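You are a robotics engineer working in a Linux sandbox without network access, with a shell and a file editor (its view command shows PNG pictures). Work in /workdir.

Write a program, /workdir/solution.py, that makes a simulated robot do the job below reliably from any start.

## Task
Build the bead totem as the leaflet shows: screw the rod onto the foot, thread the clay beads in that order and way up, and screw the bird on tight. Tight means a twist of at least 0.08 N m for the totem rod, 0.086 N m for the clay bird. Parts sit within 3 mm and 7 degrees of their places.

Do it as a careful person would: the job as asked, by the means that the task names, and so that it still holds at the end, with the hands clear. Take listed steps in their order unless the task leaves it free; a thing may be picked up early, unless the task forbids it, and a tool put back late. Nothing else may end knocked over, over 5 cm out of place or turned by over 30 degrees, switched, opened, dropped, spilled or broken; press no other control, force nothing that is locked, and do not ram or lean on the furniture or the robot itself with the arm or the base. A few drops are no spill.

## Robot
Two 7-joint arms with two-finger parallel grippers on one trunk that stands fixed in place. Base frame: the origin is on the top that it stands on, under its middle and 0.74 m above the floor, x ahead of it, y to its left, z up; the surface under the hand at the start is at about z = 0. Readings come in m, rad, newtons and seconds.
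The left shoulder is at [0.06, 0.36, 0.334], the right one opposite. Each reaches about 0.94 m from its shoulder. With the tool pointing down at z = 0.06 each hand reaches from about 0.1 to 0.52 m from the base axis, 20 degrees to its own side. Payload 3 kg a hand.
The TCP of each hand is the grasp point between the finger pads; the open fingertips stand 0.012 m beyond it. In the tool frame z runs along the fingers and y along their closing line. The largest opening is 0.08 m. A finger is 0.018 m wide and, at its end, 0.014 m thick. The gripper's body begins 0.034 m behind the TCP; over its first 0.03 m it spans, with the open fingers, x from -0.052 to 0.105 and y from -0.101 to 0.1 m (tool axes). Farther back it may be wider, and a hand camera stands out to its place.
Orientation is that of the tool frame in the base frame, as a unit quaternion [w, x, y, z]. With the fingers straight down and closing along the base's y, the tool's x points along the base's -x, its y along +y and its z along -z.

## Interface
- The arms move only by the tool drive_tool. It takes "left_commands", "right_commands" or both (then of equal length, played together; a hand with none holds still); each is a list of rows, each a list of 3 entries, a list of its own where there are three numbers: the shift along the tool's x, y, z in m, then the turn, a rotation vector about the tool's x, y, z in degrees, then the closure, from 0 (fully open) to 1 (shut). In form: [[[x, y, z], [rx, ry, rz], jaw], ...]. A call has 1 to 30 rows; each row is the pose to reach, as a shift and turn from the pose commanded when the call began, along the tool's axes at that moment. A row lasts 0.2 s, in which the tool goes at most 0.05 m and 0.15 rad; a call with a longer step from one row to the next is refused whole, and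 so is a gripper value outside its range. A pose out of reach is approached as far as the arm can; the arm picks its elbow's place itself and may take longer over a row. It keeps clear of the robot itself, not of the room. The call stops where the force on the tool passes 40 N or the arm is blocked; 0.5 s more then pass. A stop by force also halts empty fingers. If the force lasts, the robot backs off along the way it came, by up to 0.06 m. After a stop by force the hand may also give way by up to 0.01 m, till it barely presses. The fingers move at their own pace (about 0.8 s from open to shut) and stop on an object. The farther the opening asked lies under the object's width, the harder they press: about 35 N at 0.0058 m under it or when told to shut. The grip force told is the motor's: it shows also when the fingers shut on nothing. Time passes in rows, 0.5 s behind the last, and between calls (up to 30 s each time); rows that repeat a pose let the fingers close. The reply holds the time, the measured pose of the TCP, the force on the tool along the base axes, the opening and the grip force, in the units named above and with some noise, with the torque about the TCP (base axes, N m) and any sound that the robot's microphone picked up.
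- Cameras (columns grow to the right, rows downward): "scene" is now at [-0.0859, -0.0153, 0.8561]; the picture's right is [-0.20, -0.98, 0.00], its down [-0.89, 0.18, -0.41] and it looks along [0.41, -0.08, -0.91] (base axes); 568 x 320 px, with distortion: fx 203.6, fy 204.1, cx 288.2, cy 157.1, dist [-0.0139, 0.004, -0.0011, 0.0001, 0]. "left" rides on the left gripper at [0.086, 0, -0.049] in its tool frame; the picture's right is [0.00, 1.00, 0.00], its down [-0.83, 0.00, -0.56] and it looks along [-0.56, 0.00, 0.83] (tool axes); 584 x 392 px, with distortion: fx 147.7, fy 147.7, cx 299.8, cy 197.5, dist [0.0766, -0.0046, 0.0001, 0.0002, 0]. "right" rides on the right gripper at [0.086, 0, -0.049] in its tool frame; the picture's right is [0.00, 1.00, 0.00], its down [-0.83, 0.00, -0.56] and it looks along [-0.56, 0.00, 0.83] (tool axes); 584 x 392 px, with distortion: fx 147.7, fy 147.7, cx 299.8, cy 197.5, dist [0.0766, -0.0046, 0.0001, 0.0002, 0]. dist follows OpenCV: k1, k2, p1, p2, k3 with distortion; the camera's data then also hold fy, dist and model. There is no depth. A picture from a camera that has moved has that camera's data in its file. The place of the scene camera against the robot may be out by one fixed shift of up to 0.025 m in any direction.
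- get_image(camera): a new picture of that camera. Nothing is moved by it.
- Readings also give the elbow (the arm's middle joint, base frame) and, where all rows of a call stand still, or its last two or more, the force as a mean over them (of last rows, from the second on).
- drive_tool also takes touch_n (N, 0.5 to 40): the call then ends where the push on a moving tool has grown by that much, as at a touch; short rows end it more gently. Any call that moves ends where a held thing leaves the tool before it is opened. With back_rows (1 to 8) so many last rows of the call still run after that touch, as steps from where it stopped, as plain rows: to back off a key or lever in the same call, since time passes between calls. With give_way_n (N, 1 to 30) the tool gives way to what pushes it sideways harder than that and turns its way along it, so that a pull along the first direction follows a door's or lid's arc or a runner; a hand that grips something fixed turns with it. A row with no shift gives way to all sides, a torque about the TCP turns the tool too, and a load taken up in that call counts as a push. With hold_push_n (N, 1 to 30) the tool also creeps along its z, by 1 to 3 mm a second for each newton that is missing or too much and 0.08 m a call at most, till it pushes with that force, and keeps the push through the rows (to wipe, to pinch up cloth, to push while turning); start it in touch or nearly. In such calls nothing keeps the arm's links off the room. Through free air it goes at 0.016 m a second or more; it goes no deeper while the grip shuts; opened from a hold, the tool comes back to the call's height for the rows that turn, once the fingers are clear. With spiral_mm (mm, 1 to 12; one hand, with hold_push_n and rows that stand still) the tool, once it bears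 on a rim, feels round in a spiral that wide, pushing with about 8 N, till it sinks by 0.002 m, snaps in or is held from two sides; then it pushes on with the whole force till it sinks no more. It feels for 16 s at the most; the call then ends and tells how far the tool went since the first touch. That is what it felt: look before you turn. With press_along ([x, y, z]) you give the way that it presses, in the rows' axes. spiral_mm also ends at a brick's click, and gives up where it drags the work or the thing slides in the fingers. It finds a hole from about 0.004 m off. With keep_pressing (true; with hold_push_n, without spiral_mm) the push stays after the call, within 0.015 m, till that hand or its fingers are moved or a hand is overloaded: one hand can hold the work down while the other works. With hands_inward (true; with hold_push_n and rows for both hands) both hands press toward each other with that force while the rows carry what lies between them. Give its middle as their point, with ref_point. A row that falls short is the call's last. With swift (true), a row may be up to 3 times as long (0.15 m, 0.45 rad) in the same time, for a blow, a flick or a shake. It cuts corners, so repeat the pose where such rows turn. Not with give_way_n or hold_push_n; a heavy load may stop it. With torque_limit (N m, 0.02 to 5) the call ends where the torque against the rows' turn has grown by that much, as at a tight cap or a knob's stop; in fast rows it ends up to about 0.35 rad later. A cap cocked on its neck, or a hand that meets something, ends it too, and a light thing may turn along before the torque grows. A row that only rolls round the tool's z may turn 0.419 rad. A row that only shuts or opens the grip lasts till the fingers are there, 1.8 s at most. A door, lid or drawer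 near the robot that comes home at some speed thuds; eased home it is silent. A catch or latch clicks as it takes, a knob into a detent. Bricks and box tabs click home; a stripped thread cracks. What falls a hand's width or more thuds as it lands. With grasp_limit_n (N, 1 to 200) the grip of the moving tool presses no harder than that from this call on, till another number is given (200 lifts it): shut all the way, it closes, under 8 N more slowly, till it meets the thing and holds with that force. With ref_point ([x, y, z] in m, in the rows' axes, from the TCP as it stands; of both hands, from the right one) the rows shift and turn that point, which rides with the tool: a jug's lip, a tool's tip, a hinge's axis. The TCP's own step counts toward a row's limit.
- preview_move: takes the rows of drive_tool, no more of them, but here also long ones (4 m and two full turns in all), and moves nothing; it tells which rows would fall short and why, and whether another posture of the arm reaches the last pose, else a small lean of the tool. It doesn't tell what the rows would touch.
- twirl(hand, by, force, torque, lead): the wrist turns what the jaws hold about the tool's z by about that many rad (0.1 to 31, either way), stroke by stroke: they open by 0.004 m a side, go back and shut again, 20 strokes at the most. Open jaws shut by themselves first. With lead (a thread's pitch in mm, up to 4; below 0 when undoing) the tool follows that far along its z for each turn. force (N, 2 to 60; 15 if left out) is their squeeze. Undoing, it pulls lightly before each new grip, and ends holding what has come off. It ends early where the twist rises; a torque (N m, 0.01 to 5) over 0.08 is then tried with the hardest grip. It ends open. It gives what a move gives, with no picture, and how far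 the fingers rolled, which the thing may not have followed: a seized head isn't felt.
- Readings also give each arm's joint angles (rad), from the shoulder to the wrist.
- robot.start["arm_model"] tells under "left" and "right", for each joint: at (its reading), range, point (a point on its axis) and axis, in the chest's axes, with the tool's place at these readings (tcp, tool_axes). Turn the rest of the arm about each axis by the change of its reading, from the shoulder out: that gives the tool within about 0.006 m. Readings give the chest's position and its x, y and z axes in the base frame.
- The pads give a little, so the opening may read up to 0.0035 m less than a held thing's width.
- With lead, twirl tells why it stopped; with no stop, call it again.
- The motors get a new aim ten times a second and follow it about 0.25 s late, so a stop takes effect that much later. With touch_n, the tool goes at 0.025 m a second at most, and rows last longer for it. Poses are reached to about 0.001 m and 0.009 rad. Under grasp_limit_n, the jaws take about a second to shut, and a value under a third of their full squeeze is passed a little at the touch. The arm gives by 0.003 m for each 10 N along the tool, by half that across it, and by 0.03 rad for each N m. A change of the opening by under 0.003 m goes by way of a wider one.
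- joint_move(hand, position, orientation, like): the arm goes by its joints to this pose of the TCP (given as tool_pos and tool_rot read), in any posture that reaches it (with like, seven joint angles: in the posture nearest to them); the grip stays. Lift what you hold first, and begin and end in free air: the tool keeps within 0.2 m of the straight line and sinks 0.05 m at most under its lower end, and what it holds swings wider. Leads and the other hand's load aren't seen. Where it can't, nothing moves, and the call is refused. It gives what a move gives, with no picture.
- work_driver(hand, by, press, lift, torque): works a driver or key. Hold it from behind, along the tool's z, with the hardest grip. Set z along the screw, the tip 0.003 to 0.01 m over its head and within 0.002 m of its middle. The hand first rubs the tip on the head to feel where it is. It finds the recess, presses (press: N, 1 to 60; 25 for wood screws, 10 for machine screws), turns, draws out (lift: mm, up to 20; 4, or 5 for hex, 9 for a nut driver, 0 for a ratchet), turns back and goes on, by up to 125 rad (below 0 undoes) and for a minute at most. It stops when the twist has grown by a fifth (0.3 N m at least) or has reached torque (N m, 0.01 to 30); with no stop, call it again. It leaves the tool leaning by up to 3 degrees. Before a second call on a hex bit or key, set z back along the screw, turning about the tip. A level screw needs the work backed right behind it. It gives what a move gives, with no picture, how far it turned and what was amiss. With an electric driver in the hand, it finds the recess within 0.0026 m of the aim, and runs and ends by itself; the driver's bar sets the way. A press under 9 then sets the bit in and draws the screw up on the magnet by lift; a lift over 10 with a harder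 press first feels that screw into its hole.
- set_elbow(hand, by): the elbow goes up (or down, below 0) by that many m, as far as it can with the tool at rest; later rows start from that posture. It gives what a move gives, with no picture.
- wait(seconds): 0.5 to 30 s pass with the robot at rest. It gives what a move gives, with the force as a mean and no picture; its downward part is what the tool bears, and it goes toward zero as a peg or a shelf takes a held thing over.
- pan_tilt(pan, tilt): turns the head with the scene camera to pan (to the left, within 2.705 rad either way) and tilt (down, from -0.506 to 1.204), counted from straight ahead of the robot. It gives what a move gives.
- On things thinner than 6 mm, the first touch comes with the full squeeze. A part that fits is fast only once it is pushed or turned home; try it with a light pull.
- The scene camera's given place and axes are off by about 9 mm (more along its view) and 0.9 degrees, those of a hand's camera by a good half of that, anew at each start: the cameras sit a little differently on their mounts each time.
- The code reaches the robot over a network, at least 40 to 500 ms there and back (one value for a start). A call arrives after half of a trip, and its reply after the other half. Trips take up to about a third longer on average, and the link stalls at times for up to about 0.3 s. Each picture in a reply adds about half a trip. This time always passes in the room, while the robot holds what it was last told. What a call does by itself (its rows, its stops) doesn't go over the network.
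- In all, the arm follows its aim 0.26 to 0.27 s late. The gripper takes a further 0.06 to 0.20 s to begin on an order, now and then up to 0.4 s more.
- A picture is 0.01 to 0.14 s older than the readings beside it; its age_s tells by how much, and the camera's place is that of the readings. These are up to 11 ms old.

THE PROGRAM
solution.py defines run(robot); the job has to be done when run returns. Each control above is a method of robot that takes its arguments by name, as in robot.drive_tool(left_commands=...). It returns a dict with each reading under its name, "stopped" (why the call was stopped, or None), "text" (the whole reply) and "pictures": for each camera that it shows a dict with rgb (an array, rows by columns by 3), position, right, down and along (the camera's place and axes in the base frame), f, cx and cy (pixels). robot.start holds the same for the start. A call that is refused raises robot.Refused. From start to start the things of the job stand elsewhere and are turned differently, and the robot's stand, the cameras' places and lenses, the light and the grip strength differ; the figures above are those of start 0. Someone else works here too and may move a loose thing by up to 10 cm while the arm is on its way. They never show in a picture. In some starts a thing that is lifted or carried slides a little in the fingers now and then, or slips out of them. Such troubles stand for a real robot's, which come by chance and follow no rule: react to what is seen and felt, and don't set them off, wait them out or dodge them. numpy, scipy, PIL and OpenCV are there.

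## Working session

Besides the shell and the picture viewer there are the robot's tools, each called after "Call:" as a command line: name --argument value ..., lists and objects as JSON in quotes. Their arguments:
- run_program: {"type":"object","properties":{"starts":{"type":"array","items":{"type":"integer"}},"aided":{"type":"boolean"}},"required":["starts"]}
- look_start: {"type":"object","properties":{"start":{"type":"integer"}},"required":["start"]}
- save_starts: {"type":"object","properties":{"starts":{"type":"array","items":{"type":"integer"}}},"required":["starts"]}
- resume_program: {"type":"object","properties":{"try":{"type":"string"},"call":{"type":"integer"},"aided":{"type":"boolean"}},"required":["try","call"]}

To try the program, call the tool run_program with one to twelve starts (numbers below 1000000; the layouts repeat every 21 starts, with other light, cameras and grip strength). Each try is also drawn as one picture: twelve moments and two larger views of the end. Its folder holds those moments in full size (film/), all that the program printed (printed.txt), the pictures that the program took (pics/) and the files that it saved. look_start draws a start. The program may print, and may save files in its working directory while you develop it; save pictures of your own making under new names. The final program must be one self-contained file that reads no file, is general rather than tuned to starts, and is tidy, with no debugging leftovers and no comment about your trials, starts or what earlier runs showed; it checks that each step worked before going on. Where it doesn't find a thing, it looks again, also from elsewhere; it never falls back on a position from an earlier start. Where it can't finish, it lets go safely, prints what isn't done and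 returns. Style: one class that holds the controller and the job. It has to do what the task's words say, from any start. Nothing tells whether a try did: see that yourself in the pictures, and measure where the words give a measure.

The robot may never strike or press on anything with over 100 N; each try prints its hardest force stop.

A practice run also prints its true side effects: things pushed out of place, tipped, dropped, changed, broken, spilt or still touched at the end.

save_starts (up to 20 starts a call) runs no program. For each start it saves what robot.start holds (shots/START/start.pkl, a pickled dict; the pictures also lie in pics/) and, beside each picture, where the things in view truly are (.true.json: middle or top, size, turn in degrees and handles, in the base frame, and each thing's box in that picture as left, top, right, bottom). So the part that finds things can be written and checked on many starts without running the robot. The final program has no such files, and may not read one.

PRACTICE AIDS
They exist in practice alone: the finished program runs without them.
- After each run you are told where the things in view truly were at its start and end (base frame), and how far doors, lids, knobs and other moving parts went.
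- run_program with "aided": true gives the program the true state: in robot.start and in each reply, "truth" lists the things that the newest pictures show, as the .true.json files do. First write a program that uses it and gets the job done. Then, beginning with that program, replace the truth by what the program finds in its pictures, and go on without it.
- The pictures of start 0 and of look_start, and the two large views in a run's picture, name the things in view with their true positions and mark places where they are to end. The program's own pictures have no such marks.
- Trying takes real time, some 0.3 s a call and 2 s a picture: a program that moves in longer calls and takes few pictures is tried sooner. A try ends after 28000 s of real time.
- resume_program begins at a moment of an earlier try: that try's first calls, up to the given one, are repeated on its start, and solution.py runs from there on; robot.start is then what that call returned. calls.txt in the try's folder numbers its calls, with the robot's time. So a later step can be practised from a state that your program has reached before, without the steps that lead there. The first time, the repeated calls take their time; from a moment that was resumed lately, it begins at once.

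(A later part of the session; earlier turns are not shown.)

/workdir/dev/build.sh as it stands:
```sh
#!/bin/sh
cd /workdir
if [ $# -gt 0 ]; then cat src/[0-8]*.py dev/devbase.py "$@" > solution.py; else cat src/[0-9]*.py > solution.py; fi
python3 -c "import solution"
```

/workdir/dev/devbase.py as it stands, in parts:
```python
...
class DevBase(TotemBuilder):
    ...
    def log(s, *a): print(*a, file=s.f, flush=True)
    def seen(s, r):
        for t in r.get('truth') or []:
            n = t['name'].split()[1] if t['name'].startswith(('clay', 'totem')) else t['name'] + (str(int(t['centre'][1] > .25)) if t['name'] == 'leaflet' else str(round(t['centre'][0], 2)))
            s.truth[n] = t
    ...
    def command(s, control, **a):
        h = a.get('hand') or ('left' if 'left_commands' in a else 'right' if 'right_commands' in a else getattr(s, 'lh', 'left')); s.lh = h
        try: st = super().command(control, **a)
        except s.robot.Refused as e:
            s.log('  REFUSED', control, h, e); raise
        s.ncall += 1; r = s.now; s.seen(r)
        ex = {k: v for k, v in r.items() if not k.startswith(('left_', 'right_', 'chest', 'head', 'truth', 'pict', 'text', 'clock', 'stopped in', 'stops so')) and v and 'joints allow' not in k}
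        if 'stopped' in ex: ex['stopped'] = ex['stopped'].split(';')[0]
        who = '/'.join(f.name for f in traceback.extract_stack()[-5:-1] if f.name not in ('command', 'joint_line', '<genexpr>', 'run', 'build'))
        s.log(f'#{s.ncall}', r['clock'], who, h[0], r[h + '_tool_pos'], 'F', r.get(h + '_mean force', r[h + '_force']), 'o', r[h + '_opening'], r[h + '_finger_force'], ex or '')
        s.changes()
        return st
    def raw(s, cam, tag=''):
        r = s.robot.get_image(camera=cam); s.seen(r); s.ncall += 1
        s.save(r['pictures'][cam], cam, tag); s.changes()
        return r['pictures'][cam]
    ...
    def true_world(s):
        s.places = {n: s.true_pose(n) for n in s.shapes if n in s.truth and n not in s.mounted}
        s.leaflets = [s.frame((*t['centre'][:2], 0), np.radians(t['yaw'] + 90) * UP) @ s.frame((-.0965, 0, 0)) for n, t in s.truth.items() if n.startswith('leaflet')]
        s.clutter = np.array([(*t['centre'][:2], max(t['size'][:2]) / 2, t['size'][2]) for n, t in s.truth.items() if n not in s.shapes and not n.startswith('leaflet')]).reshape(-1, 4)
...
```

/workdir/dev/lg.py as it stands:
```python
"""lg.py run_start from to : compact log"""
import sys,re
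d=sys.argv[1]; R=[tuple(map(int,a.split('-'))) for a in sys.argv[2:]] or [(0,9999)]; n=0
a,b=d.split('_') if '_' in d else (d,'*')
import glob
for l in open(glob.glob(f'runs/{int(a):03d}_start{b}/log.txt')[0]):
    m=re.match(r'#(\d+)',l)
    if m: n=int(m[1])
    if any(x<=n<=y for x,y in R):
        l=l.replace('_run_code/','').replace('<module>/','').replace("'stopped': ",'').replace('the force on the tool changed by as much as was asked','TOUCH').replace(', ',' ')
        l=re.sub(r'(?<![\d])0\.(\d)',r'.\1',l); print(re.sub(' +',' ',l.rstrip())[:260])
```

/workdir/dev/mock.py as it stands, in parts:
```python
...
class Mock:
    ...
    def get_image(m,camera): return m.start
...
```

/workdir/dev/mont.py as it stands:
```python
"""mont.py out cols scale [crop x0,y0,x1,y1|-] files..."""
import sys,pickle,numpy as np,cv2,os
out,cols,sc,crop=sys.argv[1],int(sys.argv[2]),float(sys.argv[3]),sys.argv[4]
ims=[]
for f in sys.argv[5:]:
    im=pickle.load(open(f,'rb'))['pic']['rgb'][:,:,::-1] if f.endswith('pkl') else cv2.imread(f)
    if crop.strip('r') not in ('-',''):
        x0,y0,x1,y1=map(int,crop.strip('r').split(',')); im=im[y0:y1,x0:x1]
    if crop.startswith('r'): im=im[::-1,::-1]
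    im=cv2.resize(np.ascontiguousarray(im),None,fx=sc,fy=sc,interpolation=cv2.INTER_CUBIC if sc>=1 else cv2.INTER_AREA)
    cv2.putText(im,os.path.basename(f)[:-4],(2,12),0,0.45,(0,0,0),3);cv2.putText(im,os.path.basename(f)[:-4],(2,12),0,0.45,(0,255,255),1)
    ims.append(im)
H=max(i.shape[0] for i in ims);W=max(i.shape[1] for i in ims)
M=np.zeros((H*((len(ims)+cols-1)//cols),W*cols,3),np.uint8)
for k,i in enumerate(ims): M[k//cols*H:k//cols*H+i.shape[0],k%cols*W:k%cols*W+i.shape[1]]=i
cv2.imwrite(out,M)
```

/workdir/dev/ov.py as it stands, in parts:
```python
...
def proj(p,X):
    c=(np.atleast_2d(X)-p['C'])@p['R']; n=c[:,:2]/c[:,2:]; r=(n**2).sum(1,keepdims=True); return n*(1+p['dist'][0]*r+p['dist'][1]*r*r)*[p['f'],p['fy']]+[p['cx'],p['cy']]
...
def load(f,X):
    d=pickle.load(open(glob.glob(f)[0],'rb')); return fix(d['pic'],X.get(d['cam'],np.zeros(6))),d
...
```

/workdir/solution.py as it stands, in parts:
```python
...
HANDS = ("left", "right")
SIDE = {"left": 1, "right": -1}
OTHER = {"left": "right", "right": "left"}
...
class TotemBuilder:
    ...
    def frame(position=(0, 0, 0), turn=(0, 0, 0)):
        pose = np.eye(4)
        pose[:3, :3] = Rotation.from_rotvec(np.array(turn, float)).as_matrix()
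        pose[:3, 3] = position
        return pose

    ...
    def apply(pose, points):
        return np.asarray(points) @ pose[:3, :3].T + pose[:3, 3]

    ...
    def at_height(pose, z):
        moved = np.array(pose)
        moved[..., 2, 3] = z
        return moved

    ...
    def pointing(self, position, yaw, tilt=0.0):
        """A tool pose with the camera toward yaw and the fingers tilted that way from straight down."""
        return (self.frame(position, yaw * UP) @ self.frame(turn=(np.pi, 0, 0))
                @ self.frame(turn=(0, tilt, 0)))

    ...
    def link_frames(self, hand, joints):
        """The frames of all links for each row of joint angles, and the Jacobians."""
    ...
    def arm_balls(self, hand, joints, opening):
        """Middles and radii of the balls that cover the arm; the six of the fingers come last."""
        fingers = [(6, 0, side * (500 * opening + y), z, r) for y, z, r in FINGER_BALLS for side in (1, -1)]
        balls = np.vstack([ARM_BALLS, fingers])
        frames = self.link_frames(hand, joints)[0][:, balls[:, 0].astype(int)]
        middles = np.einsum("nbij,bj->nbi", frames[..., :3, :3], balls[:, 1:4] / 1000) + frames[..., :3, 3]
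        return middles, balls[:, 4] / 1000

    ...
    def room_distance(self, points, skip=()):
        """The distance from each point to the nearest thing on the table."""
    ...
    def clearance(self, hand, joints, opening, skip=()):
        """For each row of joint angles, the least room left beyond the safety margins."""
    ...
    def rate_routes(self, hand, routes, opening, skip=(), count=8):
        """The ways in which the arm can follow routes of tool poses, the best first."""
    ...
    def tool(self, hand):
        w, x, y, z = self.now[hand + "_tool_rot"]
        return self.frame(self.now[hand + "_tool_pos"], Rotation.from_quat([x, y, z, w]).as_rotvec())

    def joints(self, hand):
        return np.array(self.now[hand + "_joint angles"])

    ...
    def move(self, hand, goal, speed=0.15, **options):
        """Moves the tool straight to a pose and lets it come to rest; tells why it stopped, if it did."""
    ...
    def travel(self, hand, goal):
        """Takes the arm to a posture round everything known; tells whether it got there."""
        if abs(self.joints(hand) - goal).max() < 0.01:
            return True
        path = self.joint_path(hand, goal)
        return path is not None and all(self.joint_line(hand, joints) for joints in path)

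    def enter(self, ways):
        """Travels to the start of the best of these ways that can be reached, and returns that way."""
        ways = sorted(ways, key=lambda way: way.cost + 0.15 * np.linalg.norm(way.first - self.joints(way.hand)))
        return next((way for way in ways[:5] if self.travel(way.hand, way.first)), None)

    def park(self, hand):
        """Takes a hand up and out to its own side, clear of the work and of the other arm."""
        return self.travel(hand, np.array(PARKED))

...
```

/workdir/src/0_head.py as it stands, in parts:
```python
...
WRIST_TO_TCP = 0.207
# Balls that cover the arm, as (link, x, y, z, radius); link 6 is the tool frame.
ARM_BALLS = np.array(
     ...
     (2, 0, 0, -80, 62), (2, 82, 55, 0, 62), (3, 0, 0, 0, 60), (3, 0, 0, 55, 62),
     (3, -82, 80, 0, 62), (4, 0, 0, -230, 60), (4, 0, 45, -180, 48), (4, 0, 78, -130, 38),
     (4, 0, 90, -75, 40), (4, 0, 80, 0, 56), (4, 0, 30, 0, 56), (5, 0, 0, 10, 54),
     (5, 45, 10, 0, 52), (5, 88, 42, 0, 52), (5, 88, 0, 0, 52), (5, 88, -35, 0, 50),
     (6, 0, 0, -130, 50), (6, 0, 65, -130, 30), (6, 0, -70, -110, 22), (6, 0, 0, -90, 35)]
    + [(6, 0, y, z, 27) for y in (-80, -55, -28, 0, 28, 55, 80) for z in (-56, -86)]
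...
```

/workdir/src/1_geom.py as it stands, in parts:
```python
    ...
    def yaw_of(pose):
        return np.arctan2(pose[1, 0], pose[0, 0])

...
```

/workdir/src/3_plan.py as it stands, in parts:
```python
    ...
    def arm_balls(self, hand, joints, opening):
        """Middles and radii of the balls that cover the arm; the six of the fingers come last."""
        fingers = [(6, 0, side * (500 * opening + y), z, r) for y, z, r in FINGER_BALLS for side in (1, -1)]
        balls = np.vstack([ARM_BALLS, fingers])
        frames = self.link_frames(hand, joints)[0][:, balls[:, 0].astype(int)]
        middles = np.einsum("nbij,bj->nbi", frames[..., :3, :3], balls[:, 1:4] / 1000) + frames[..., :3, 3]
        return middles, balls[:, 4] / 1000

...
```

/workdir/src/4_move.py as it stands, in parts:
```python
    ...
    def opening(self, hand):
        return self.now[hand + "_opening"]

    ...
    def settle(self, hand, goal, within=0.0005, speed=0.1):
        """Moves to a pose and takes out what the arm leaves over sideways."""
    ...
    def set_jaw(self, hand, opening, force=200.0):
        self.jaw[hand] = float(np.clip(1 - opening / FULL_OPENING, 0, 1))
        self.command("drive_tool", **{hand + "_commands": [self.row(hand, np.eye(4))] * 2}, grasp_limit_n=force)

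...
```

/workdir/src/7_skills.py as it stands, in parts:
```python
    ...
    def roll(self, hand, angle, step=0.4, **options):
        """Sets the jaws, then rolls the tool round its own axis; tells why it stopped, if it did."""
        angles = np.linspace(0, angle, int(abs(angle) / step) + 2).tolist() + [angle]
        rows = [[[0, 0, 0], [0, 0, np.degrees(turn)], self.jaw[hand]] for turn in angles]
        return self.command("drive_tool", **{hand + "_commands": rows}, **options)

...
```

View /workdir/v/a.png

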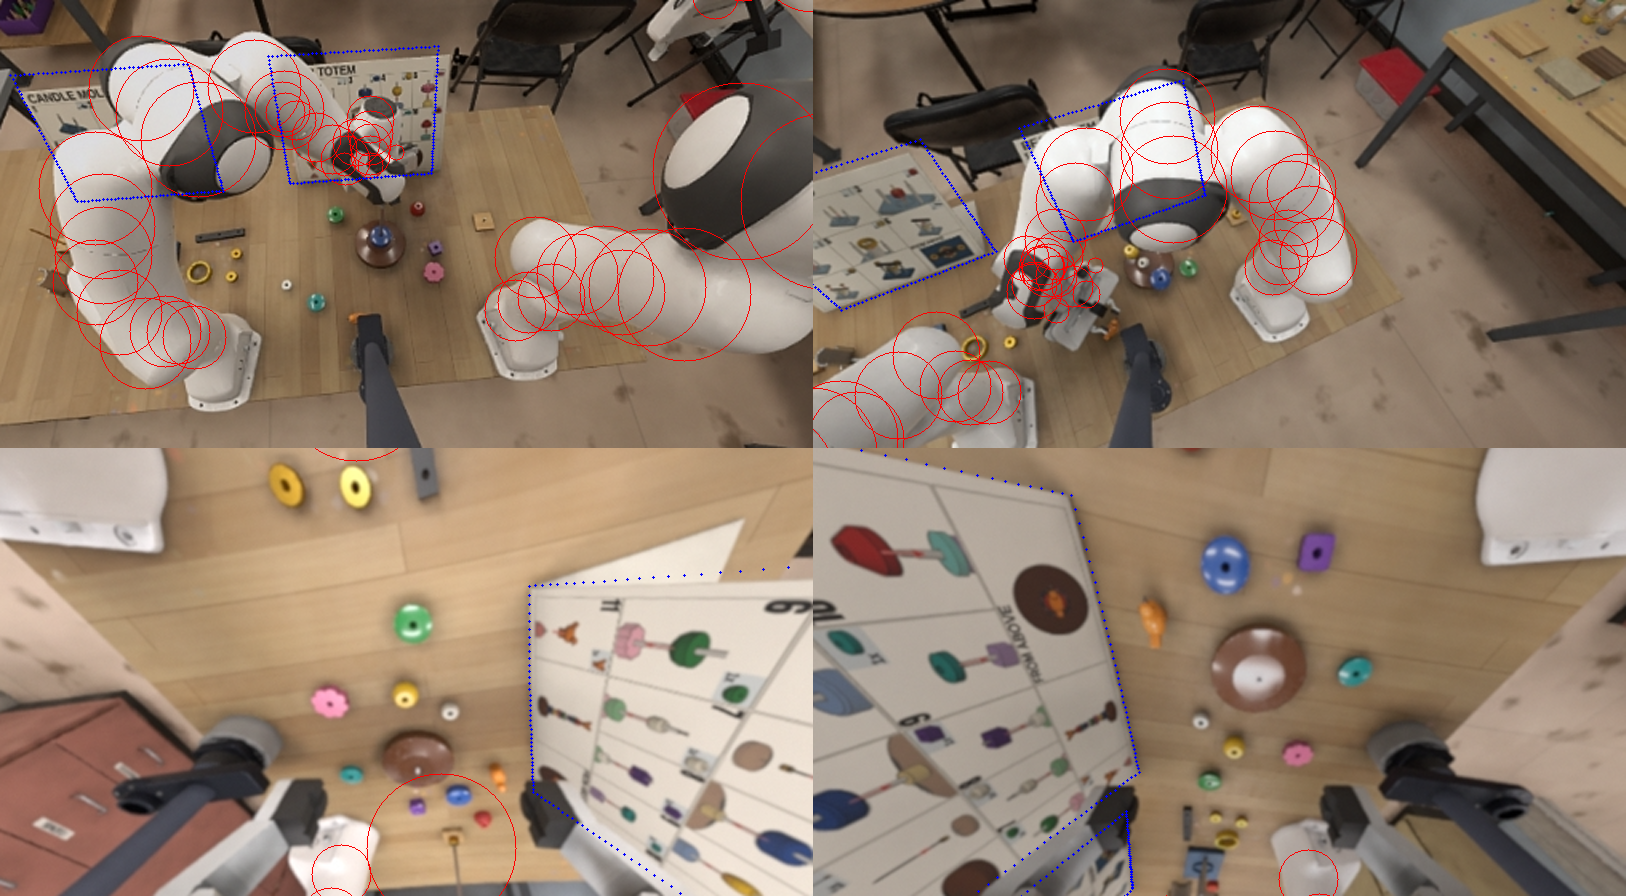

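```bash
cd /workdir && cat > /tmp/t.py <<'E'
import sys; sys.path.insert(0,'dev')
from mock import *
import solution as S, glob
d=pickle.load(open('runs/009_start10/p099_left_ball_above.pkl','rb')); os.chdir('/tmp'); s=S.DevBase(Mock(6)); s.now=d['r']; s.__dict__.update(d['state'])
Q=np.linspace(S.PARKED,s.joints('left'),21)[10:]
for q in Q: b,r=s.arm_balls('left',q,.08); D=s.room_distance(b[0])-r; print(s.link_frames('left',q)[0][0,6,:3,3],s.clearance('left',q,.08),D.argmin())
E
python3 /tmp/t.py
cat > dev/e7.py <<'E'
def run(robot):
    s = DevBase(robot)
    for h in HANDS: s.move(h, s.at_height(s.tool(h), .37))
    s.true_world()
    for h in HANDS[::-1]: s.park(h)
    for h in HANDS:
        o = OTHER[h]; m = SIDE[h]
        for q in ([.5, .1, 0, 1.75, 0, 1.3, -.8], [.5, .1, 0, 1.75, 1.57, 1.3, -.8], [.5, .1, 0, 1.75, -1.57, 1.3, .7]):
            s.log(s.travel(h, np.array(q)))
            w = s.link_frames(h, s.joints(h))[0][0, 5, :3, 3]
            s.log(s.enter(s.rate_routes(o, [[s.pointing(w + [-.12, -m * .25, -.08], m * np.radians(65), np.radians(110))]], .08, count=40)) is not None)
            s.command('wait', seconds=.5); s.raw(o, 'arm'); s.park(o)
        s.park(h)
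E
python3 - <<'E'
s=open('dev/devbase.py').read()
s=s.replace("s.log('  REFUSED', control, h, e)","s.log('  REFUSED', control, h, str(e)[:60], np.round(a.get('like', []), 2))")
s=s.replace("r[h + '_finger_force'], ex or '')","r[h + '_finger_force'], ex or '', *([r[h + '_joint angles'], np.round(a['like'], 2)] if st and 'like' in a else []))")
s=s.replace("'stopped in', 'stops so'","'stopped in', 'stops so', 'hardest'").replace("'run', 'build')","'run', 'build', '_run_code', '<module>', '_run_module_as_main')")
open('dev/devbase.py','w').write(s)
E
dev/build.sh dev/e7.py
```

```text
[0.5856 0.2778 0.2735] [0.0675] 48
[0.5858 0.2397 0.2541] [0.0592] 49
[0.5825 0.2015 0.2344] [0.0448] 49
[0.5756 0.1636 0.2143] [0.0331] 45
[0.5651 0.1263 0.1939] [0.0296] 45
[0.5512 0.0901 0.1733] [0.0289] 45
[0.534  0.0552 0.1525] [0.0308] 45
[0.5136 0.0221 0.1315] [0.0352] 49
[ 0.4903 -0.0089  0.1104] [0.0409] 49
[ 0.4643 -0.0376  0.0892] [0.0475] 49
[ 0.4359 -0.0637  0.068 ] [0.0304] 48
```

Call:
run_program --starts '[10]' --aided true

```text
start 10: the program ran to its end; ended at 110 s after 41 calls; force stops 0; side effects: none; picture: runs/010_start10/film.png
truly, at the start (base frame, m): clay drum bead middle [0.2, -0.266, 0.01], turned -24.0 degrees; clay ball bead middle [0.436, -0.063, 0.015], turned -52.0 degrees; clay flower bead middle [0.187, -0.179, 0.008], turned 80.0 degrees; clay bowl bead middle [0.377, 0.064, 0.011], turned 164.0 degrees; clay barrel bead middle [0.188, 0.201, 0.009], turned 128.0 degrees; clay block bead middle [0.253, -0.195, 0.01], turned 107.0 degrees; clay wheel bead middle [0.137, 0.127, 0.008], turned -172.0 degrees; clay cone bead middle [0.378, -0.166, 0.012], turned 106.0 degrees; totem rod middle [0.32, -0.34, 0.107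], turned 180.0 degrees; clay bird middle [0.084, 0.024, 0.023], turned 93.0 degrees; leaflet middle [0.597, -0.044, 0.133], turned -90.0 degrees; totem foot middle [0.28, -0.05, 0.022], turned -90.0 degrees
truly, at the end (base frame, m): clay drum bead middle [0.2, -0.266, 0.01], turned -24.0 degrees; clay ball bead middle [0.436, -0.063, 0.015], turned -52.0 degrees; clay flower bead middle [0.187, -0.179, 0.008], turned 80.0 degrees; clay bowl bead middle [0.377, 0.064, 0.011], turned 164.0 degrees; clay barrel bead middle [0.188, 0.201, 0.009], turned 128.0 degrees; clay block bead middle [0.253, -0.195, 0.01], turned 107.0 degrees; clay wheel bead middle [0.137, 0.127, 0.008], turned -172.0 degrees; clay cone bead middle [0.378, -0.166, 0.012], turned 106.0 degrees; totem rod middle [0.32, -0.34, 0.107], turned 180.0 degrees; clay bird middle [0.084, 0.024, 0.023], turned 93.0 degrees; leaflet middle [0.589, 0.57, 0.133], turned -90.0 degrees; mold half middle [0.338, 0.721, 0.04], turned 100.0 degrees; mold foot middle [0.29, 0.57, 0.059], turned -90.0 degrees
```

```bash
cd /workdir && cat > dev/t6.py <<'E'
import sys; sys.path.insert(0,'dev')
from mock import *; from ov import *
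import solution as S
os.chdir('/tmp'); s=S.DevBase(Mock(6)); os.chdir('/workdir'); ims=[]
for f in sorted(glob.glob('runs/010_start10/*arm.pkl')):
    crop=(110,0,474,300); p,d=load(f,{}); s.now=d['r']; k=1.45
    im=cv2.resize(p['rgb'][crop[1]:crop[3],crop[0]:crop[2],::-1].copy(),None,fx=k,fy=k,interpolation=cv2.INTER_CUBIC); P=lambda x:((proj(p,x)-crop[:2])*k).clip(-3e3,3e3).round().astype(np.int32)
    h=S.OTHER[d['cam']]; b,r=s.arm_balls(h,s.joints(h),.08); M=np.zeros(im.shape[:2],np.uint8); U=Rot.random(400,random_state=0).apply([1,0,0])
    for c,rr in zip(b[0],r):
        if ((c-p['C'])@p['R'])[2]>rr+.06: cv2.fillConvexPoly(M,cv2.convexHull(P(c+rr*U)),1)
    cv2.drawContours(im,cv2.findContours(M,cv2.RETR_LIST,1)[0],-1,(0,0,255)); ims.append(im[::-1,::-1])
cv2.imwrite('v/a.png',np.vstack([np.hstack(ims[i:i+3]) for i in (0,3)]))
E
python3 dev/t6.py; cat > /tmp/r.py <<'E'
def run(robot):
    print(robot.start['left_joint angles'], robot.start['left_tool_pos'], robot.start['text'][:400])
E
cp /tmp/r.py solution.py
```

```text
(no output)
```

View /workdir/v/a.png

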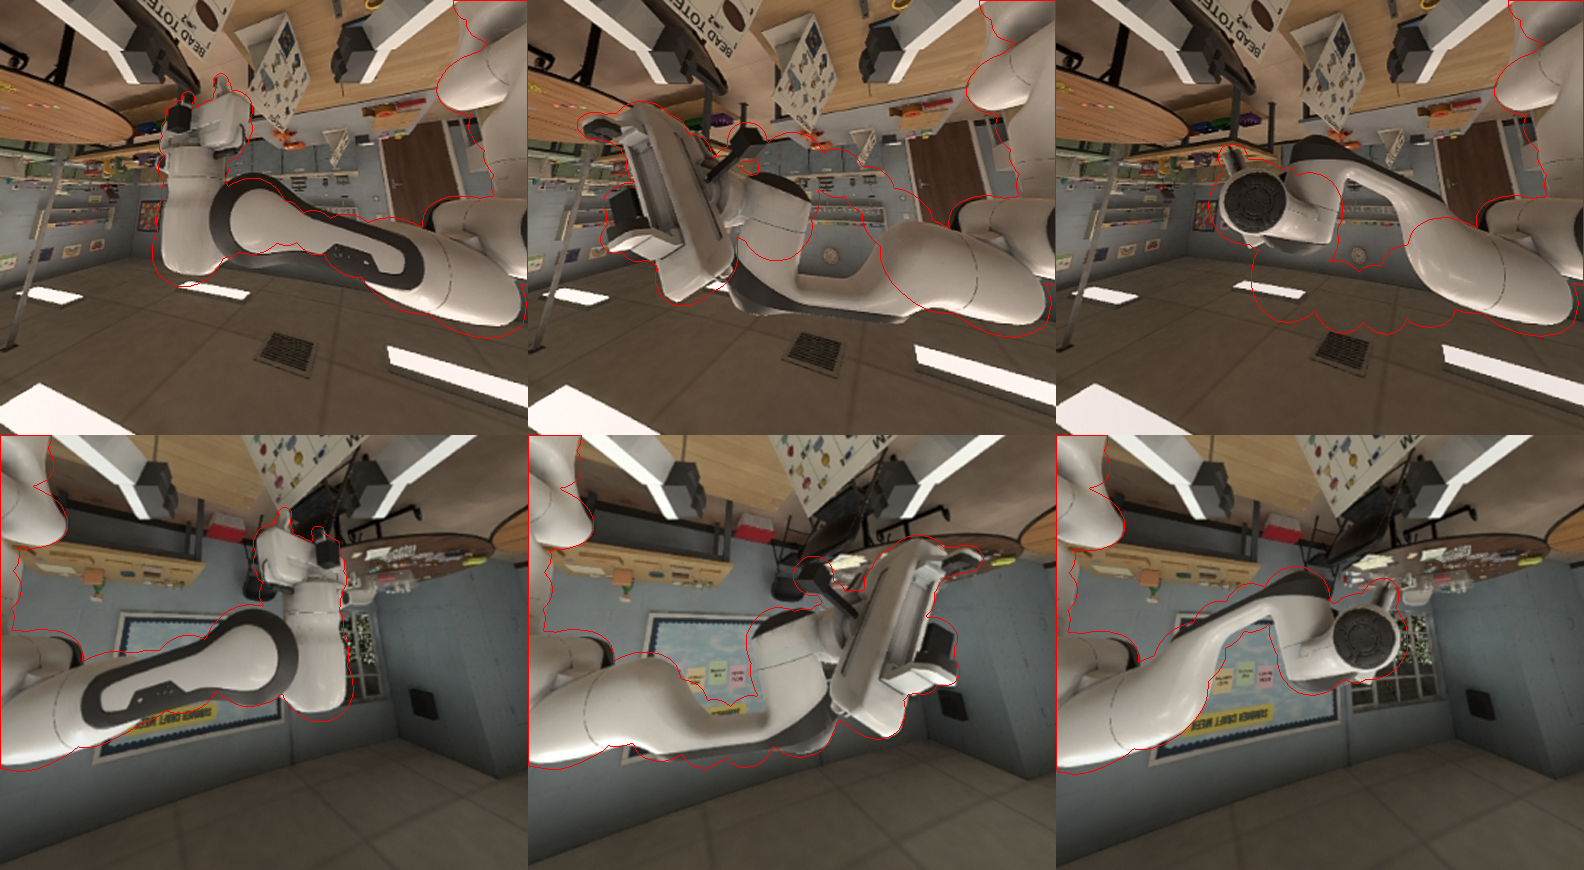

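Call:
resume_program --try "009_start10" --call 97

```text
start 10: the program ran to its end; ended at 233 s after 0 calls; force stops 1, the hardest at 40 N; side effects: none; picture: runs/011_start10/film.png
truly, at the start (base frame, m): clay drum bead middle [0.2, -0.266, 0.01], turned -24.0 degrees; clay ball bead middle [0.436, -0.063, 0.015], turned -52.0 degrees; clay flower bead middle [0.187, -0.179, 0.008], turned 80.0 degrees; clay bowl bead middle [0.377, 0.064, 0.011], turned 164.0 degrees; clay barrel bead middle [0.188, 0.201, 0.009], turned 128.0 degrees; clay block bead middle [0.253, -0.195, 0.01], turned 107.0 degrees; clay wheel bead middle [0.137, 0.127, 0.008], turned -172.0 degrees; clay cone bead middle [0.378, -0.166, 0.012], turned 106.0 degrees; totem rod middle [0.32, -0.34, 0.107], turned 180.0 degrees; clay bird middle [0.084, 0.024, 0.023], turned 93.0 degrees; leaflet middle [0.597, -0.044, 0.133], turned -90.0 degrees; totem foot middle [0.28, -0.05, 0.022], turned -90.0 degrees
truly, at the end (base frame, m): clay drum bead middle [0.279, -0.05, 0.058], turned 34.0 degrees; clay ball bead middle [0.436, -0.063, 0.015], turned -52.0 degrees; clay flower bead middle [0.187, -0.179, 0.008], turned 80.0 degrees; clay bowl bead middle [0.377, 0.064, 0.011], turned 164.0 degrees; clay barrel bead middle [0.188, 0.201, 0.009], turned 128.0 degrees; clay block bead middle [0.253, -0.195, 0.01], turned 107.0 degrees; clay wheel bead middle [0.137, 0.127, 0.008], turned -172.0 degrees; clay cone bead middle [0.378, -0.166, 0.012], turned 106.0 degrees; totem rod middle [0.28, -0.05, 0.128], turned -34.0 degrees; clay bird middle [0.084, 0.024, 0.023], turned 93.0 degrees; leaflet middle [0.597, -0.045, 0.133], turned -91.0 degrees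; totem foot middle [0.28, -0.05, 0.022], turned -90.0 degrees; wick bridge middle [0.35, 0.385, 0.006], turned -86.0 degrees; thumb nut middle [0.288, 0.335, 0.008], turned -180.0 degrees; thumb nut middle [0.225, 0.345, 0.008], turned -180.0 degrees
[0.265, 0.278, 0.213, 2.152, -0.22, 0.761, 0.199] [0.5623, 0.1137, 0.171] clock: 232.4
left_tool_pos: [0.5623, 0.1137, 0.171]
left_tool_rot: [-0.004, 0.215, 0.975, 0.049]
left_force: [0.0, -1.0, 0.6]
left_moment: [-0.01, 0.04, -0.03]
left_opening: 0.0799
left_finger_force: 0.1
left_joint angles: [0.265, 0.278, 0.213, 2.152, -0.22, 0.761, 0.199]
left_elbow: [0.2138, 0.2999, 0.6147]
right_tool_pos: [0.4151, -0.5766, 0.4402]
right_tool_rot: [-0.003, -0.126, 0.992, 0.002]
r
```

```bash
cd /workdir && python3 - <<'E'
s=open('src/0_head.py').read()
s=s.replace("# Balls that cover the arm, as (link, x, y, z, radius); link 6 is the tool frame.","# Balls that cover the right arm, as (link, x, y, z, radius); link 6 is the tool frame.\n# The left arm is its mirror image.")
s=s.replace("(6, 0, 65, -130, 30), (6, 0, -70, -110, 22)","(6, 0, -65, -130, 30), (6, 0, 70, -110, 22)").replace("(4, 0, 45, -180, 48)","(4, 0, 52, -185, 50)").replace("(4, 0, 80, 0, 56)","(4, 0, 80, 0, 60)")
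open('src/0_head.py','w').write(s)
s=open('src/3_plan.py').read()
s=s.replace('''        frames = self.link_frames(hand, joints)[0][:, balls[:, 0].astype(int)]
''','''        link = balls[:, 0].astype(int)
        balls[np.arange(len(balls)), 2 + link % 2] *= -SIDE[hand]
        frames = self.link_frames(hand, joints)[0][:, link]
''')
open('src/3_plan.py','w').write(s)
E
dev/build.sh dev/e6.py; cat > /tmp/t.py <<'E'
import sys; sys.path.insert(0,'dev')
from mock import *
import solution as S, glob
d=pickle.load(open('runs/009_start10/p099_left_ball_above.pkl','rb')); os.chdir('/tmp'); s=S.DevBase(Mock(6)); s.now=d['r']; s.__dict__.update(d['state'])
q1=np.array([0.265, 0.278, 0.213, 2.152, -0.22, 0.761, 0.199])
for t in np.arange(.9,1.45,.05):
    q=S.PARKED+(q1-S.PARKED)*t; b,r=s.arm_balls('left',q,.08); D=s.room_distance(b[0])-r; print(round(t,2),s.link_frames('left',q)[0][0,6,:3,3],s.clearance('left',q,.08),D.argmin(),b[0,D.argmin()],q.round(2))
print(s.leaflets)
E
python3 /tmp/t.py; sed -i 's/crop=(110,0,474,300)/crop=(170,50,430,270)/; s/k=1.45/k=1.5/' dev/t6.py; python3 dev/t6.py; ls runs/011_start10/film
```

```text
0.9 [0.58   0.1713 0.2017] [0.0235] 45 [0.619  0.156  0.2537] [ 0.18  0.21  0.19  2.16 -0.2   0.82  0.1 ]
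0.95 [0.5722 0.1423 0.1864] [0.0191] 49 [0.5915 0.1854 0.1871] [ 0.22  0.24  0.2   2.16 -0.21  0.79  0.15]
1.0 [0.5623 0.1136 0.1711] [0.0126] 49 [0.5821 0.1564 0.1715] [ 0.26  0.28  0.21  2.15 -0.22  0.76  0.2 ]
1.05 [0.5501 0.0853 0.1557] [0.0129] 49 [0.5705 0.1278 0.1558] [ 0.31  0.31  0.22  2.15 -0.23  0.73  0.25]
1.1 [0.5359 0.0576 0.1403] [0.0149] 49 [0.5567 0.0999 0.14  ] [ 0.35  0.35  0.23  2.14 -0.24  0.7   0.3 ]
1.15 [0.5195 0.0306 0.125 ] [0.0186] 49 [0.5408 0.0727 0.1242] [ 0.39  0.39  0.24  2.14 -0.25  0.67  0.35]
1.2 [0.501  0.0046 0.1097] [0.0241] 49 [0.5228 0.0464 0.1084] [ 0.43  0.42  0.26  2.13 -0.26  0.64  0.4 ]
1.25 [ 0.4806 -0.0204  0.0946] [0.0312] 49 [0.5027 0.0212 0.0927] [ 0.47  0.46  0.27  2.13 -0.28  0.61  0.45]
1.3 [ 0.4581 -0.0441  0.0796] [0.018] 17 [ 0.3436 -0.0211  0.2877] [ 0.51  0.5   0.28  2.12 -0.29  0.58  0.5 ]
1.35 [ 0.4339 -0.0664  0.0647] [-0.0085] 17 [ 0.3231 -0.0343  0.2738] [ 0.55  0.53  0.29  2.12 -0.3   0.55  0.55]
1.4 [ 0.4079 -0.0872  0.0501] [-0.0334] 17 [ 0.3017 -0.0462  0.26  ] [ 0.59  0.57  0.3   2.11 -0.31  0.53  0.6 ]
[array([[ 1.    ,  0.    ,  0.    ,  0.5005],
       [ 0.    ,  1.    ,  0.    , -0.044 ],
       [ 0.    ,  0.    ,  1.    ,  0.    ],
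       [ 0.    ,  0.    ,  0.    ,  1.    ]]), array([[1.    , 0.    , 0.    , 0.4925],
       [0.    , 1.    , 0.    , 0.57  ],
       [0.    , 0.    , 1.    , 0.    ],
       [0.    , 0.    , 0.    , 1.    ]])]
00_0s.png
01_15s.png
02_33s.png
03_46s.png
04_70s.png
05_86s.png
06_112s.png
07_128s.png
08_155s.png
09_174s.png
10_214s.png
11_233s.png
```

View /workdir/v/a.png

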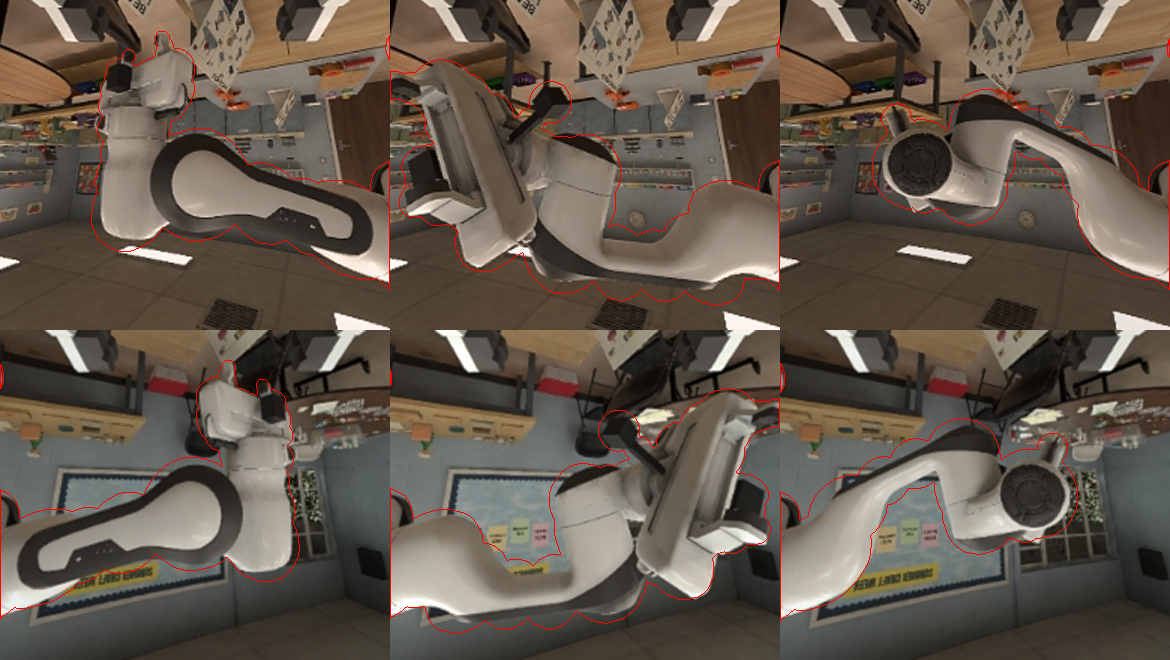

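```bash
cd /workdir
ls runs/009_start3/*.pkl | xargs -n1 basename | tr '\n' ' '; cd runs/009_start3; python3 ../../dev/mont.py ../../v/a.png 5 1.45 r190,20,410,345 p009* p015* p019* p024* p060* p074* p077* p148* p153* p156*
```

```text
p004_right_park.pkl p006_left_park.pkl p007_scene_.pkl p009_left_rod_above.pkl p013_left_rod_around.pkl p015_left_rod_gripped.pkl p017_left_rod_held.pkl p019_left_rod_held.pkl p024_left_rod_over.pkl p027_left_rod_stroke.pkl p036_left_rod_stroke.pkl p045_left_rod_stroke.pkl p054_left_rod_stroke.pkl p057_left_rod_stroke.pkl p060_left_rod_seated.pkl p063_right_drum_above.pkl p067_right_drum_around.pkl p069_right_drum_gripped.pkl p071_right_drum_held.pkl p074_right_drum_held.pkl p077_right_drum_over.pkl p082_right_drum_tilted.pkl p084_right_drum_lowered.pkl p088_right_drum_seated.pkl p093_right_ball_above.pkl p097_right_ball_around.pkl p099_right_ball_gripped.pkl p101_right_ball_held.pkl p104_right_ball_held.pkl p106_right_ball_over.pkl p111_right_ball_tilted.pkl p113_right_ball_lowered.pkl p117_right_ball_seated.pkl p121_left_flower_above.pkl p128_left_flower_around.pkl p130_left_flower_gripped.pkl p132_left_flower_held.pkl p134_left_flower_setback.pkl p135_scene_.pkl p142_left_flower_above.pkl p146_left_flower_around.pkl p148_left_flower_gripped.pkl p150_left_flower_held.pkl p153_left_flower_held.pkl p156_left_flower_over.pkl p160_left_flower_setback.pkl p161_scene_.pkl 
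```

View /workdir/v/a.png

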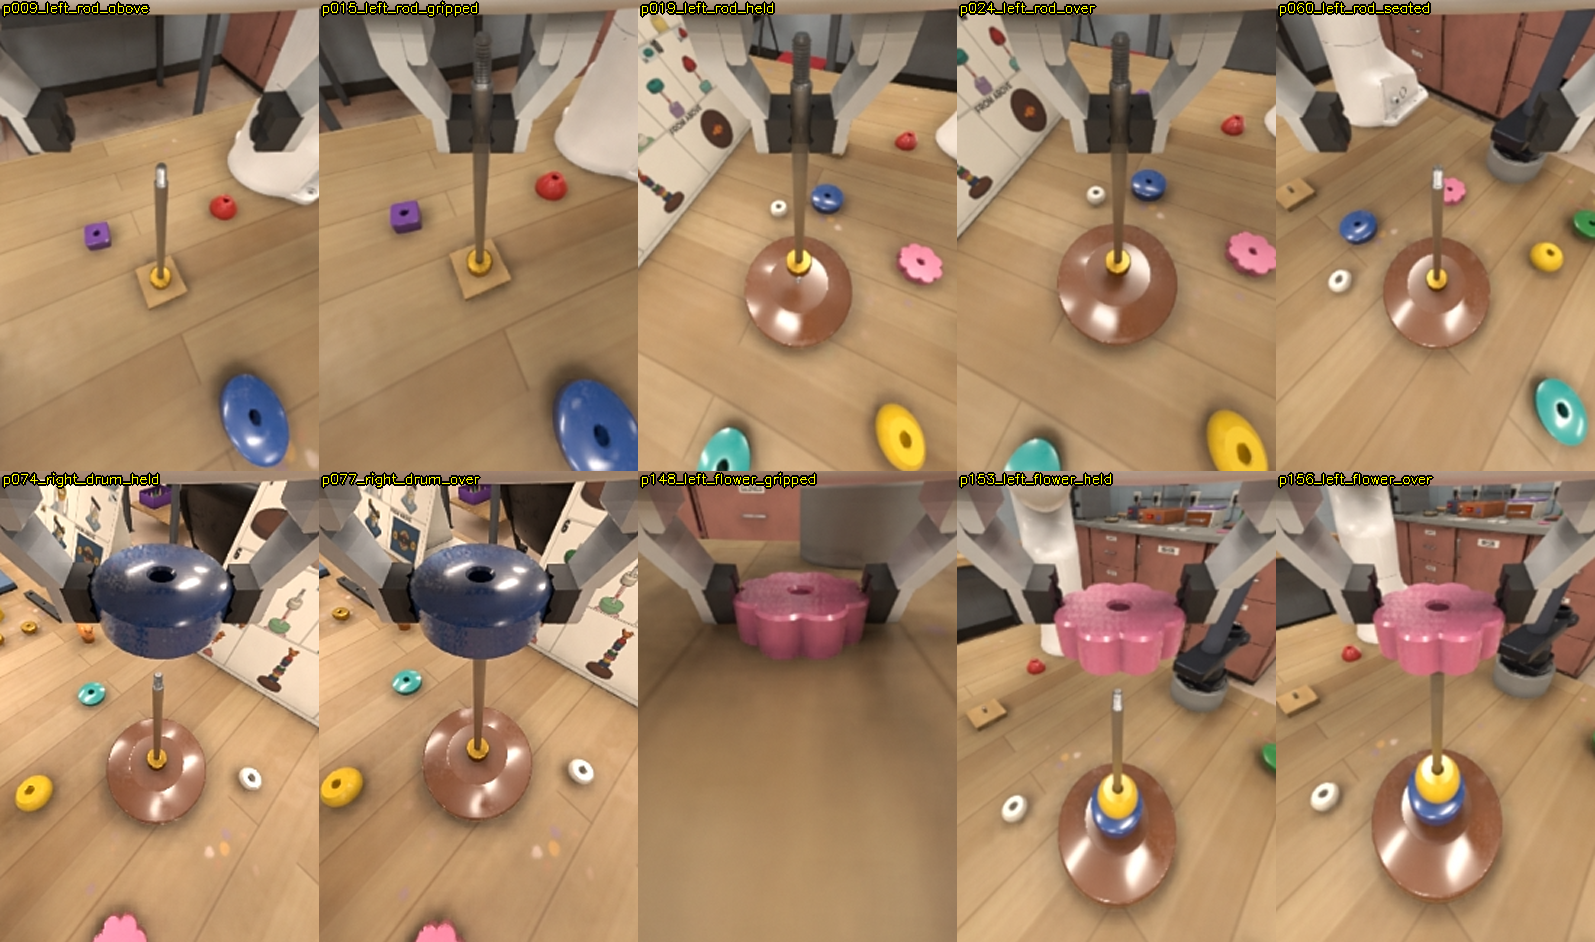

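```bash
cd /workdir && cat > dev/e8.py <<'E'
def run(robot):
    s = DevBase(robot); h = [h for h in HANDS if s.opening(h) < .04][0]; s.jaw[h] = 1.0; n = 'rod' if s.opening(h) < .015 else 'bird'
    def step(a):
        s.command('drive_tool', **{h + '_commands': [[[0, 0, 0], [0, 0, a], 1.0]] * 2}); M = []
        for _ in range(5): s.command('wait', seconds=.5); M.append(s.now[h + '_moment'][2])
        s.seen(robot.get_image(camera=h))
        print(a, round(np.degrees(s.yaw_of(s.tool(h)))), 'M', round(np.mean(M), 3), [s.truth[k]['yaw'] for k in dict.fromkeys((n, 'rod', 'foot'))], [v for k, v in s.now.items() if 'sound' in k or 'heard' in k], end=' | ')
    print([k for k in s.now if 'mean' in k])
    for a in [0] + [3] * 7 + [-3] * 10: step(a)
    print([k for k in s.now if 'mean' in k])
E
dev/build.sh dev/e8.py
```

```text
(no output)
```

Call:
resume_program --try "009_start3" --call 56 --aided true

```text
start 3: the program ran to its end; ended at 280 s after 126 calls; force stops 0; side effects: totem rod is still touched; picture: runs/012_start3/film.png
truly, at the start (base frame, m): clay drum bead middle [0.29, -0.102, 0.01], turned -122.0 degrees; clay ball bead middle [0.147, 0.135, 0.015], turned 21.0 degrees; clay flower bead middle [0.138, -0.043, 0.008], turned -133.0 degrees; clay bowl bead middle [0.055, 0.16, 0.011], turned 160.0 degrees; clay barrel bead middle [0.356, -0.052, 0.009], turned 89.0 degrees; clay block bead middle [0.377, -0.33, 0.01], turned 170.0 degrees; clay wheel bead middle [0.283, 0.212, 0.008], turned 4.0 degrees; clay cone bead middle [0.186, -0.308, 0.012], turned 140.0 degrees; totem rod middle [0.32, -0.24, 0.107], turned 180.0 degrees; clay bird middle [0.359, 0.333, 0.023], turned -92.0 degrees; leaflet middle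 [0.595, -0.029, 0.133], turned -87.0 degrees; totem foot middle [0.28, 0.05, 0.022], turned -90.0 degrees
truly, at the end (base frame, m): clay drum bead middle [0.29, -0.102, 0.01], turned -122.0 degrees; clay ball bead middle [0.147, 0.135, 0.015], turned 21.0 degrees; clay flower bead middle [0.138, -0.043, 0.008], turned -133.0 degrees; clay bowl bead middle [0.055, 0.16, 0.011], turned 160.0 degrees; clay barrel bead middle [0.356, -0.052, 0.009], turned 89.0 degrees; clay block bead middle [0.377, -0.33, 0.01], turned 170.0 degrees; clay wheel bead middle [0.283, 0.212, 0.008], turned 4.0 degrees; clay cone bead middle [0.186, -0.308, 0.012], turned 140.0 degrees; totem rod middle [0.278, 0.049, 0.128], turned -144.0 degrees; clay bird middle [0.359, 0.333, 0.023], turned -92.0 degrees; totem foot middle [0.278, 0.049, 0.022], turned -91.0 degrees; leaflet middle [0.595, -0.029, 0.133], turned -87.0 degrees; thumb nut middle [0.288, 0.435, 0.008], turned -180.0 degrees; thumb nut middle [0.225, 0.445, 0.008], turned -180.0 degrees
[]
0 42 M 0.042 [-159.0, -91.0] [] | 3 39 M 0.028 [-162.0, -91.0] [] | 3 36 M 0.032 [-162.0, -91.0] [] | 3 33 M 0.006 [-162.0, -91.0] [] | 3 29 M -0.008 [-162.0, -91.0] [] | 3 26 M 0.038 [-162.0, -91.0] [] | 3 24 M 0.054 [-162.0, -91.0] [] | 3 21 M 0.032 [-164.0, -91.0] [] | -3 24 M 0.002 [-164.0, -91.0] [] | -3 26 M -0.018 [-164.0, -91.0] [] | -3 30 M -0.026 [-164.0, -91.0] [] | -3 33 M -0.022 [-161.0, -91.0] [] | -3 36 M -0.038 [-159.0, -91.0] [] | -3 39 M -0.034 [-156.0, -91.0] [] | -3 42 M -0.014 [-153.0, -91.0] [] | -3 45 M -0.01 [-150.0, -91.0] [] | -3 48 M 0.018 [-147.0, -91.0] [] | -3 50 M -0.012 [-144.0, -91.0] [] | ['left_mean force', 'right_mean force']
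```

```bash
cd /workdir && cat > dev/e8.py <<'E'
def run(robot):
    s = DevBase(robot); h = [h for h in HANDS if s.opening(h) < .04][0]; n = 'rod' if s.opening(h) < .015 else 'bird'; w = s.opening(h) + .01
    s.set_jaw(h, w)
    if n == 'rod': s.settle(h, s.at_height(s.tool(h), .196))
    def step(a, lim, st=.03):
        s.set_jaw(h, 0); y = s.yaw_of(s.tool(h)); f = s.now[h + '_finger_force']
        stop = s.roll(h, a, st, torque_limit=lim); M = s.now[h + '_moment'][2]; d = y - s.yaw_of(s.tool(h))
        s.set_jaw(h, w); s.roll(h, -d); s.seen(robot.get_image(camera=h))
        print(a, lim, 'grip', f, 'stop' if stop else 'free', round(np.degrees(d)), 'M', M, [s.truth[k]['yaw'] for k in dict.fromkeys((n, 'rod', 'foot'))])
    step(-.8, .3)
    for lim in (.04, .06, .08, .1, .12, .15, .2, .25): step(.8, lim)
    for lim in (.04, .06, .08, .1, .12, .15, .2): step(-.5, lim)
E
dev/build.sh dev/e8.py
```

```text
(no output)
```

Call:
resume_program --try "009_start3" --call 56 --aided true

```text
start 3: the program ran to its end; ended at 286 s after 82 calls; force stops 0; side effects: none; picture: runs/013_start3/film.png
truly, at the start (base frame, m): clay drum bead middle [0.29, -0.102, 0.01], turned -122.0 degrees; clay ball bead middle [0.147, 0.135, 0.015], turned 21.0 degrees; clay flower bead middle [0.138, -0.043, 0.008], turned -133.0 degrees; clay bowl bead middle [0.055, 0.16, 0.011], turned 160.0 degrees; clay barrel bead middle [0.356, -0.052, 0.009], turned 89.0 degrees; clay block bead middle [0.377, -0.33, 0.01], turned 170.0 degrees; clay wheel bead middle [0.283, 0.212, 0.008], turned 4.0 degrees; clay cone bead middle [0.186, -0.308, 0.012], turned 140.0 degrees; totem rod middle [0.32, -0.24, 0.107], turned 180.0 degrees; clay bird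 middle [0.359, 0.333, 0.023], turned -92.0 degrees; leaflet middle [0.595, -0.029, 0.133], turned -87.0 degrees; totem foot middle [0.28, 0.05, 0.022], turned -90.0 degrees
truly, at the end (base frame, m): clay drum bead middle [0.29, -0.102, 0.01], turned -122.0 degrees; clay ball bead middle [0.147, 0.135, 0.015], turned 21.0 degrees; clay flower bead middle [0.138, -0.043, 0.008], turned -133.0 degrees; clay bowl bead middle [0.055, 0.16, 0.011], turned 160.0 degrees; clay barrel bead middle [0.356, -0.052, 0.009], turned 89.0 degrees; clay block bead middle [0.377, -0.33, 0.01], turned 170.0 degrees; clay wheel bead middle [0.283, 0.212, 0.008], turned 4.0 degrees; clay cone bead middle [0.186, -0.308, 0.012], turned 140.0 degrees; totem rod middle [0.275, 0.046, 0.128], turned -177.0 degrees; clay bird middle [0.359, 0.333, 0.023], turned -92.0 degrees; totem foot middle [0.275, 0.046, 0.022], turned -100.0 degrees; leaflet middle [0.595, -0.029, 0.133], turned -87.0 degrees; thumb nut middle [0.288, 0.435, 0.008], turned -180.0 degrees; thumb nut middle [0.225, 0.445, 0.008], turned -180.0 degrees
-0.8 0.3 grip 36.1 free -46 M 0.0 [-114.0, -91.0]
0.8 0.04 grip 36.3 stop 35 M 0.02 [-149.0, -91.0]
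0.8 0.06 grip 36.6 stop 4 M -0.04 [-152.0, -91.0]
0.8 0.08 grip 35.9 stop 4 M -0.02 [-156.0, -91.0]
0.8 0.1 grip 36.5 stop 4 M -0.06 [-160.0, -91.0]
0.8 0.12 grip 35.8 stop 3 M -0.04 [-163.0, -91.0]
0.8 0.15 grip 36.0 free 46 M 0.01 [-170.0, -92.0]
0.8 0.2 grip 36.6 free 46 M 0.07 [-175.0, -96.0]
0.8 0.25 grip 36.3 free 46 M 0.04 [173.0, -108.0]
-0.5 0.04 grip 35.7 stop 0 M 0.0 [173.0, -108.0]
-0.5 0.06 grip 35.9 stop 0 M 0.03 [174.0, -107.0]
-0.5 0.08 grip 35.7 stop -1 M 0.06 [174.0, -107.0]
-0.5 0.1 grip 35.7 stop 0 M 0.08 [175.0, -107.0]
-0.5 0.12 grip 36.1 stop -1 M 0.05 [175.0, -107.0]
-0.5 0.15 grip 36.1 free -28 M -0.04 [177.0, -106.0]
-0.5 0.2 grip 36.2 free -28 M -0.1 [-177.0, -100.0]
```

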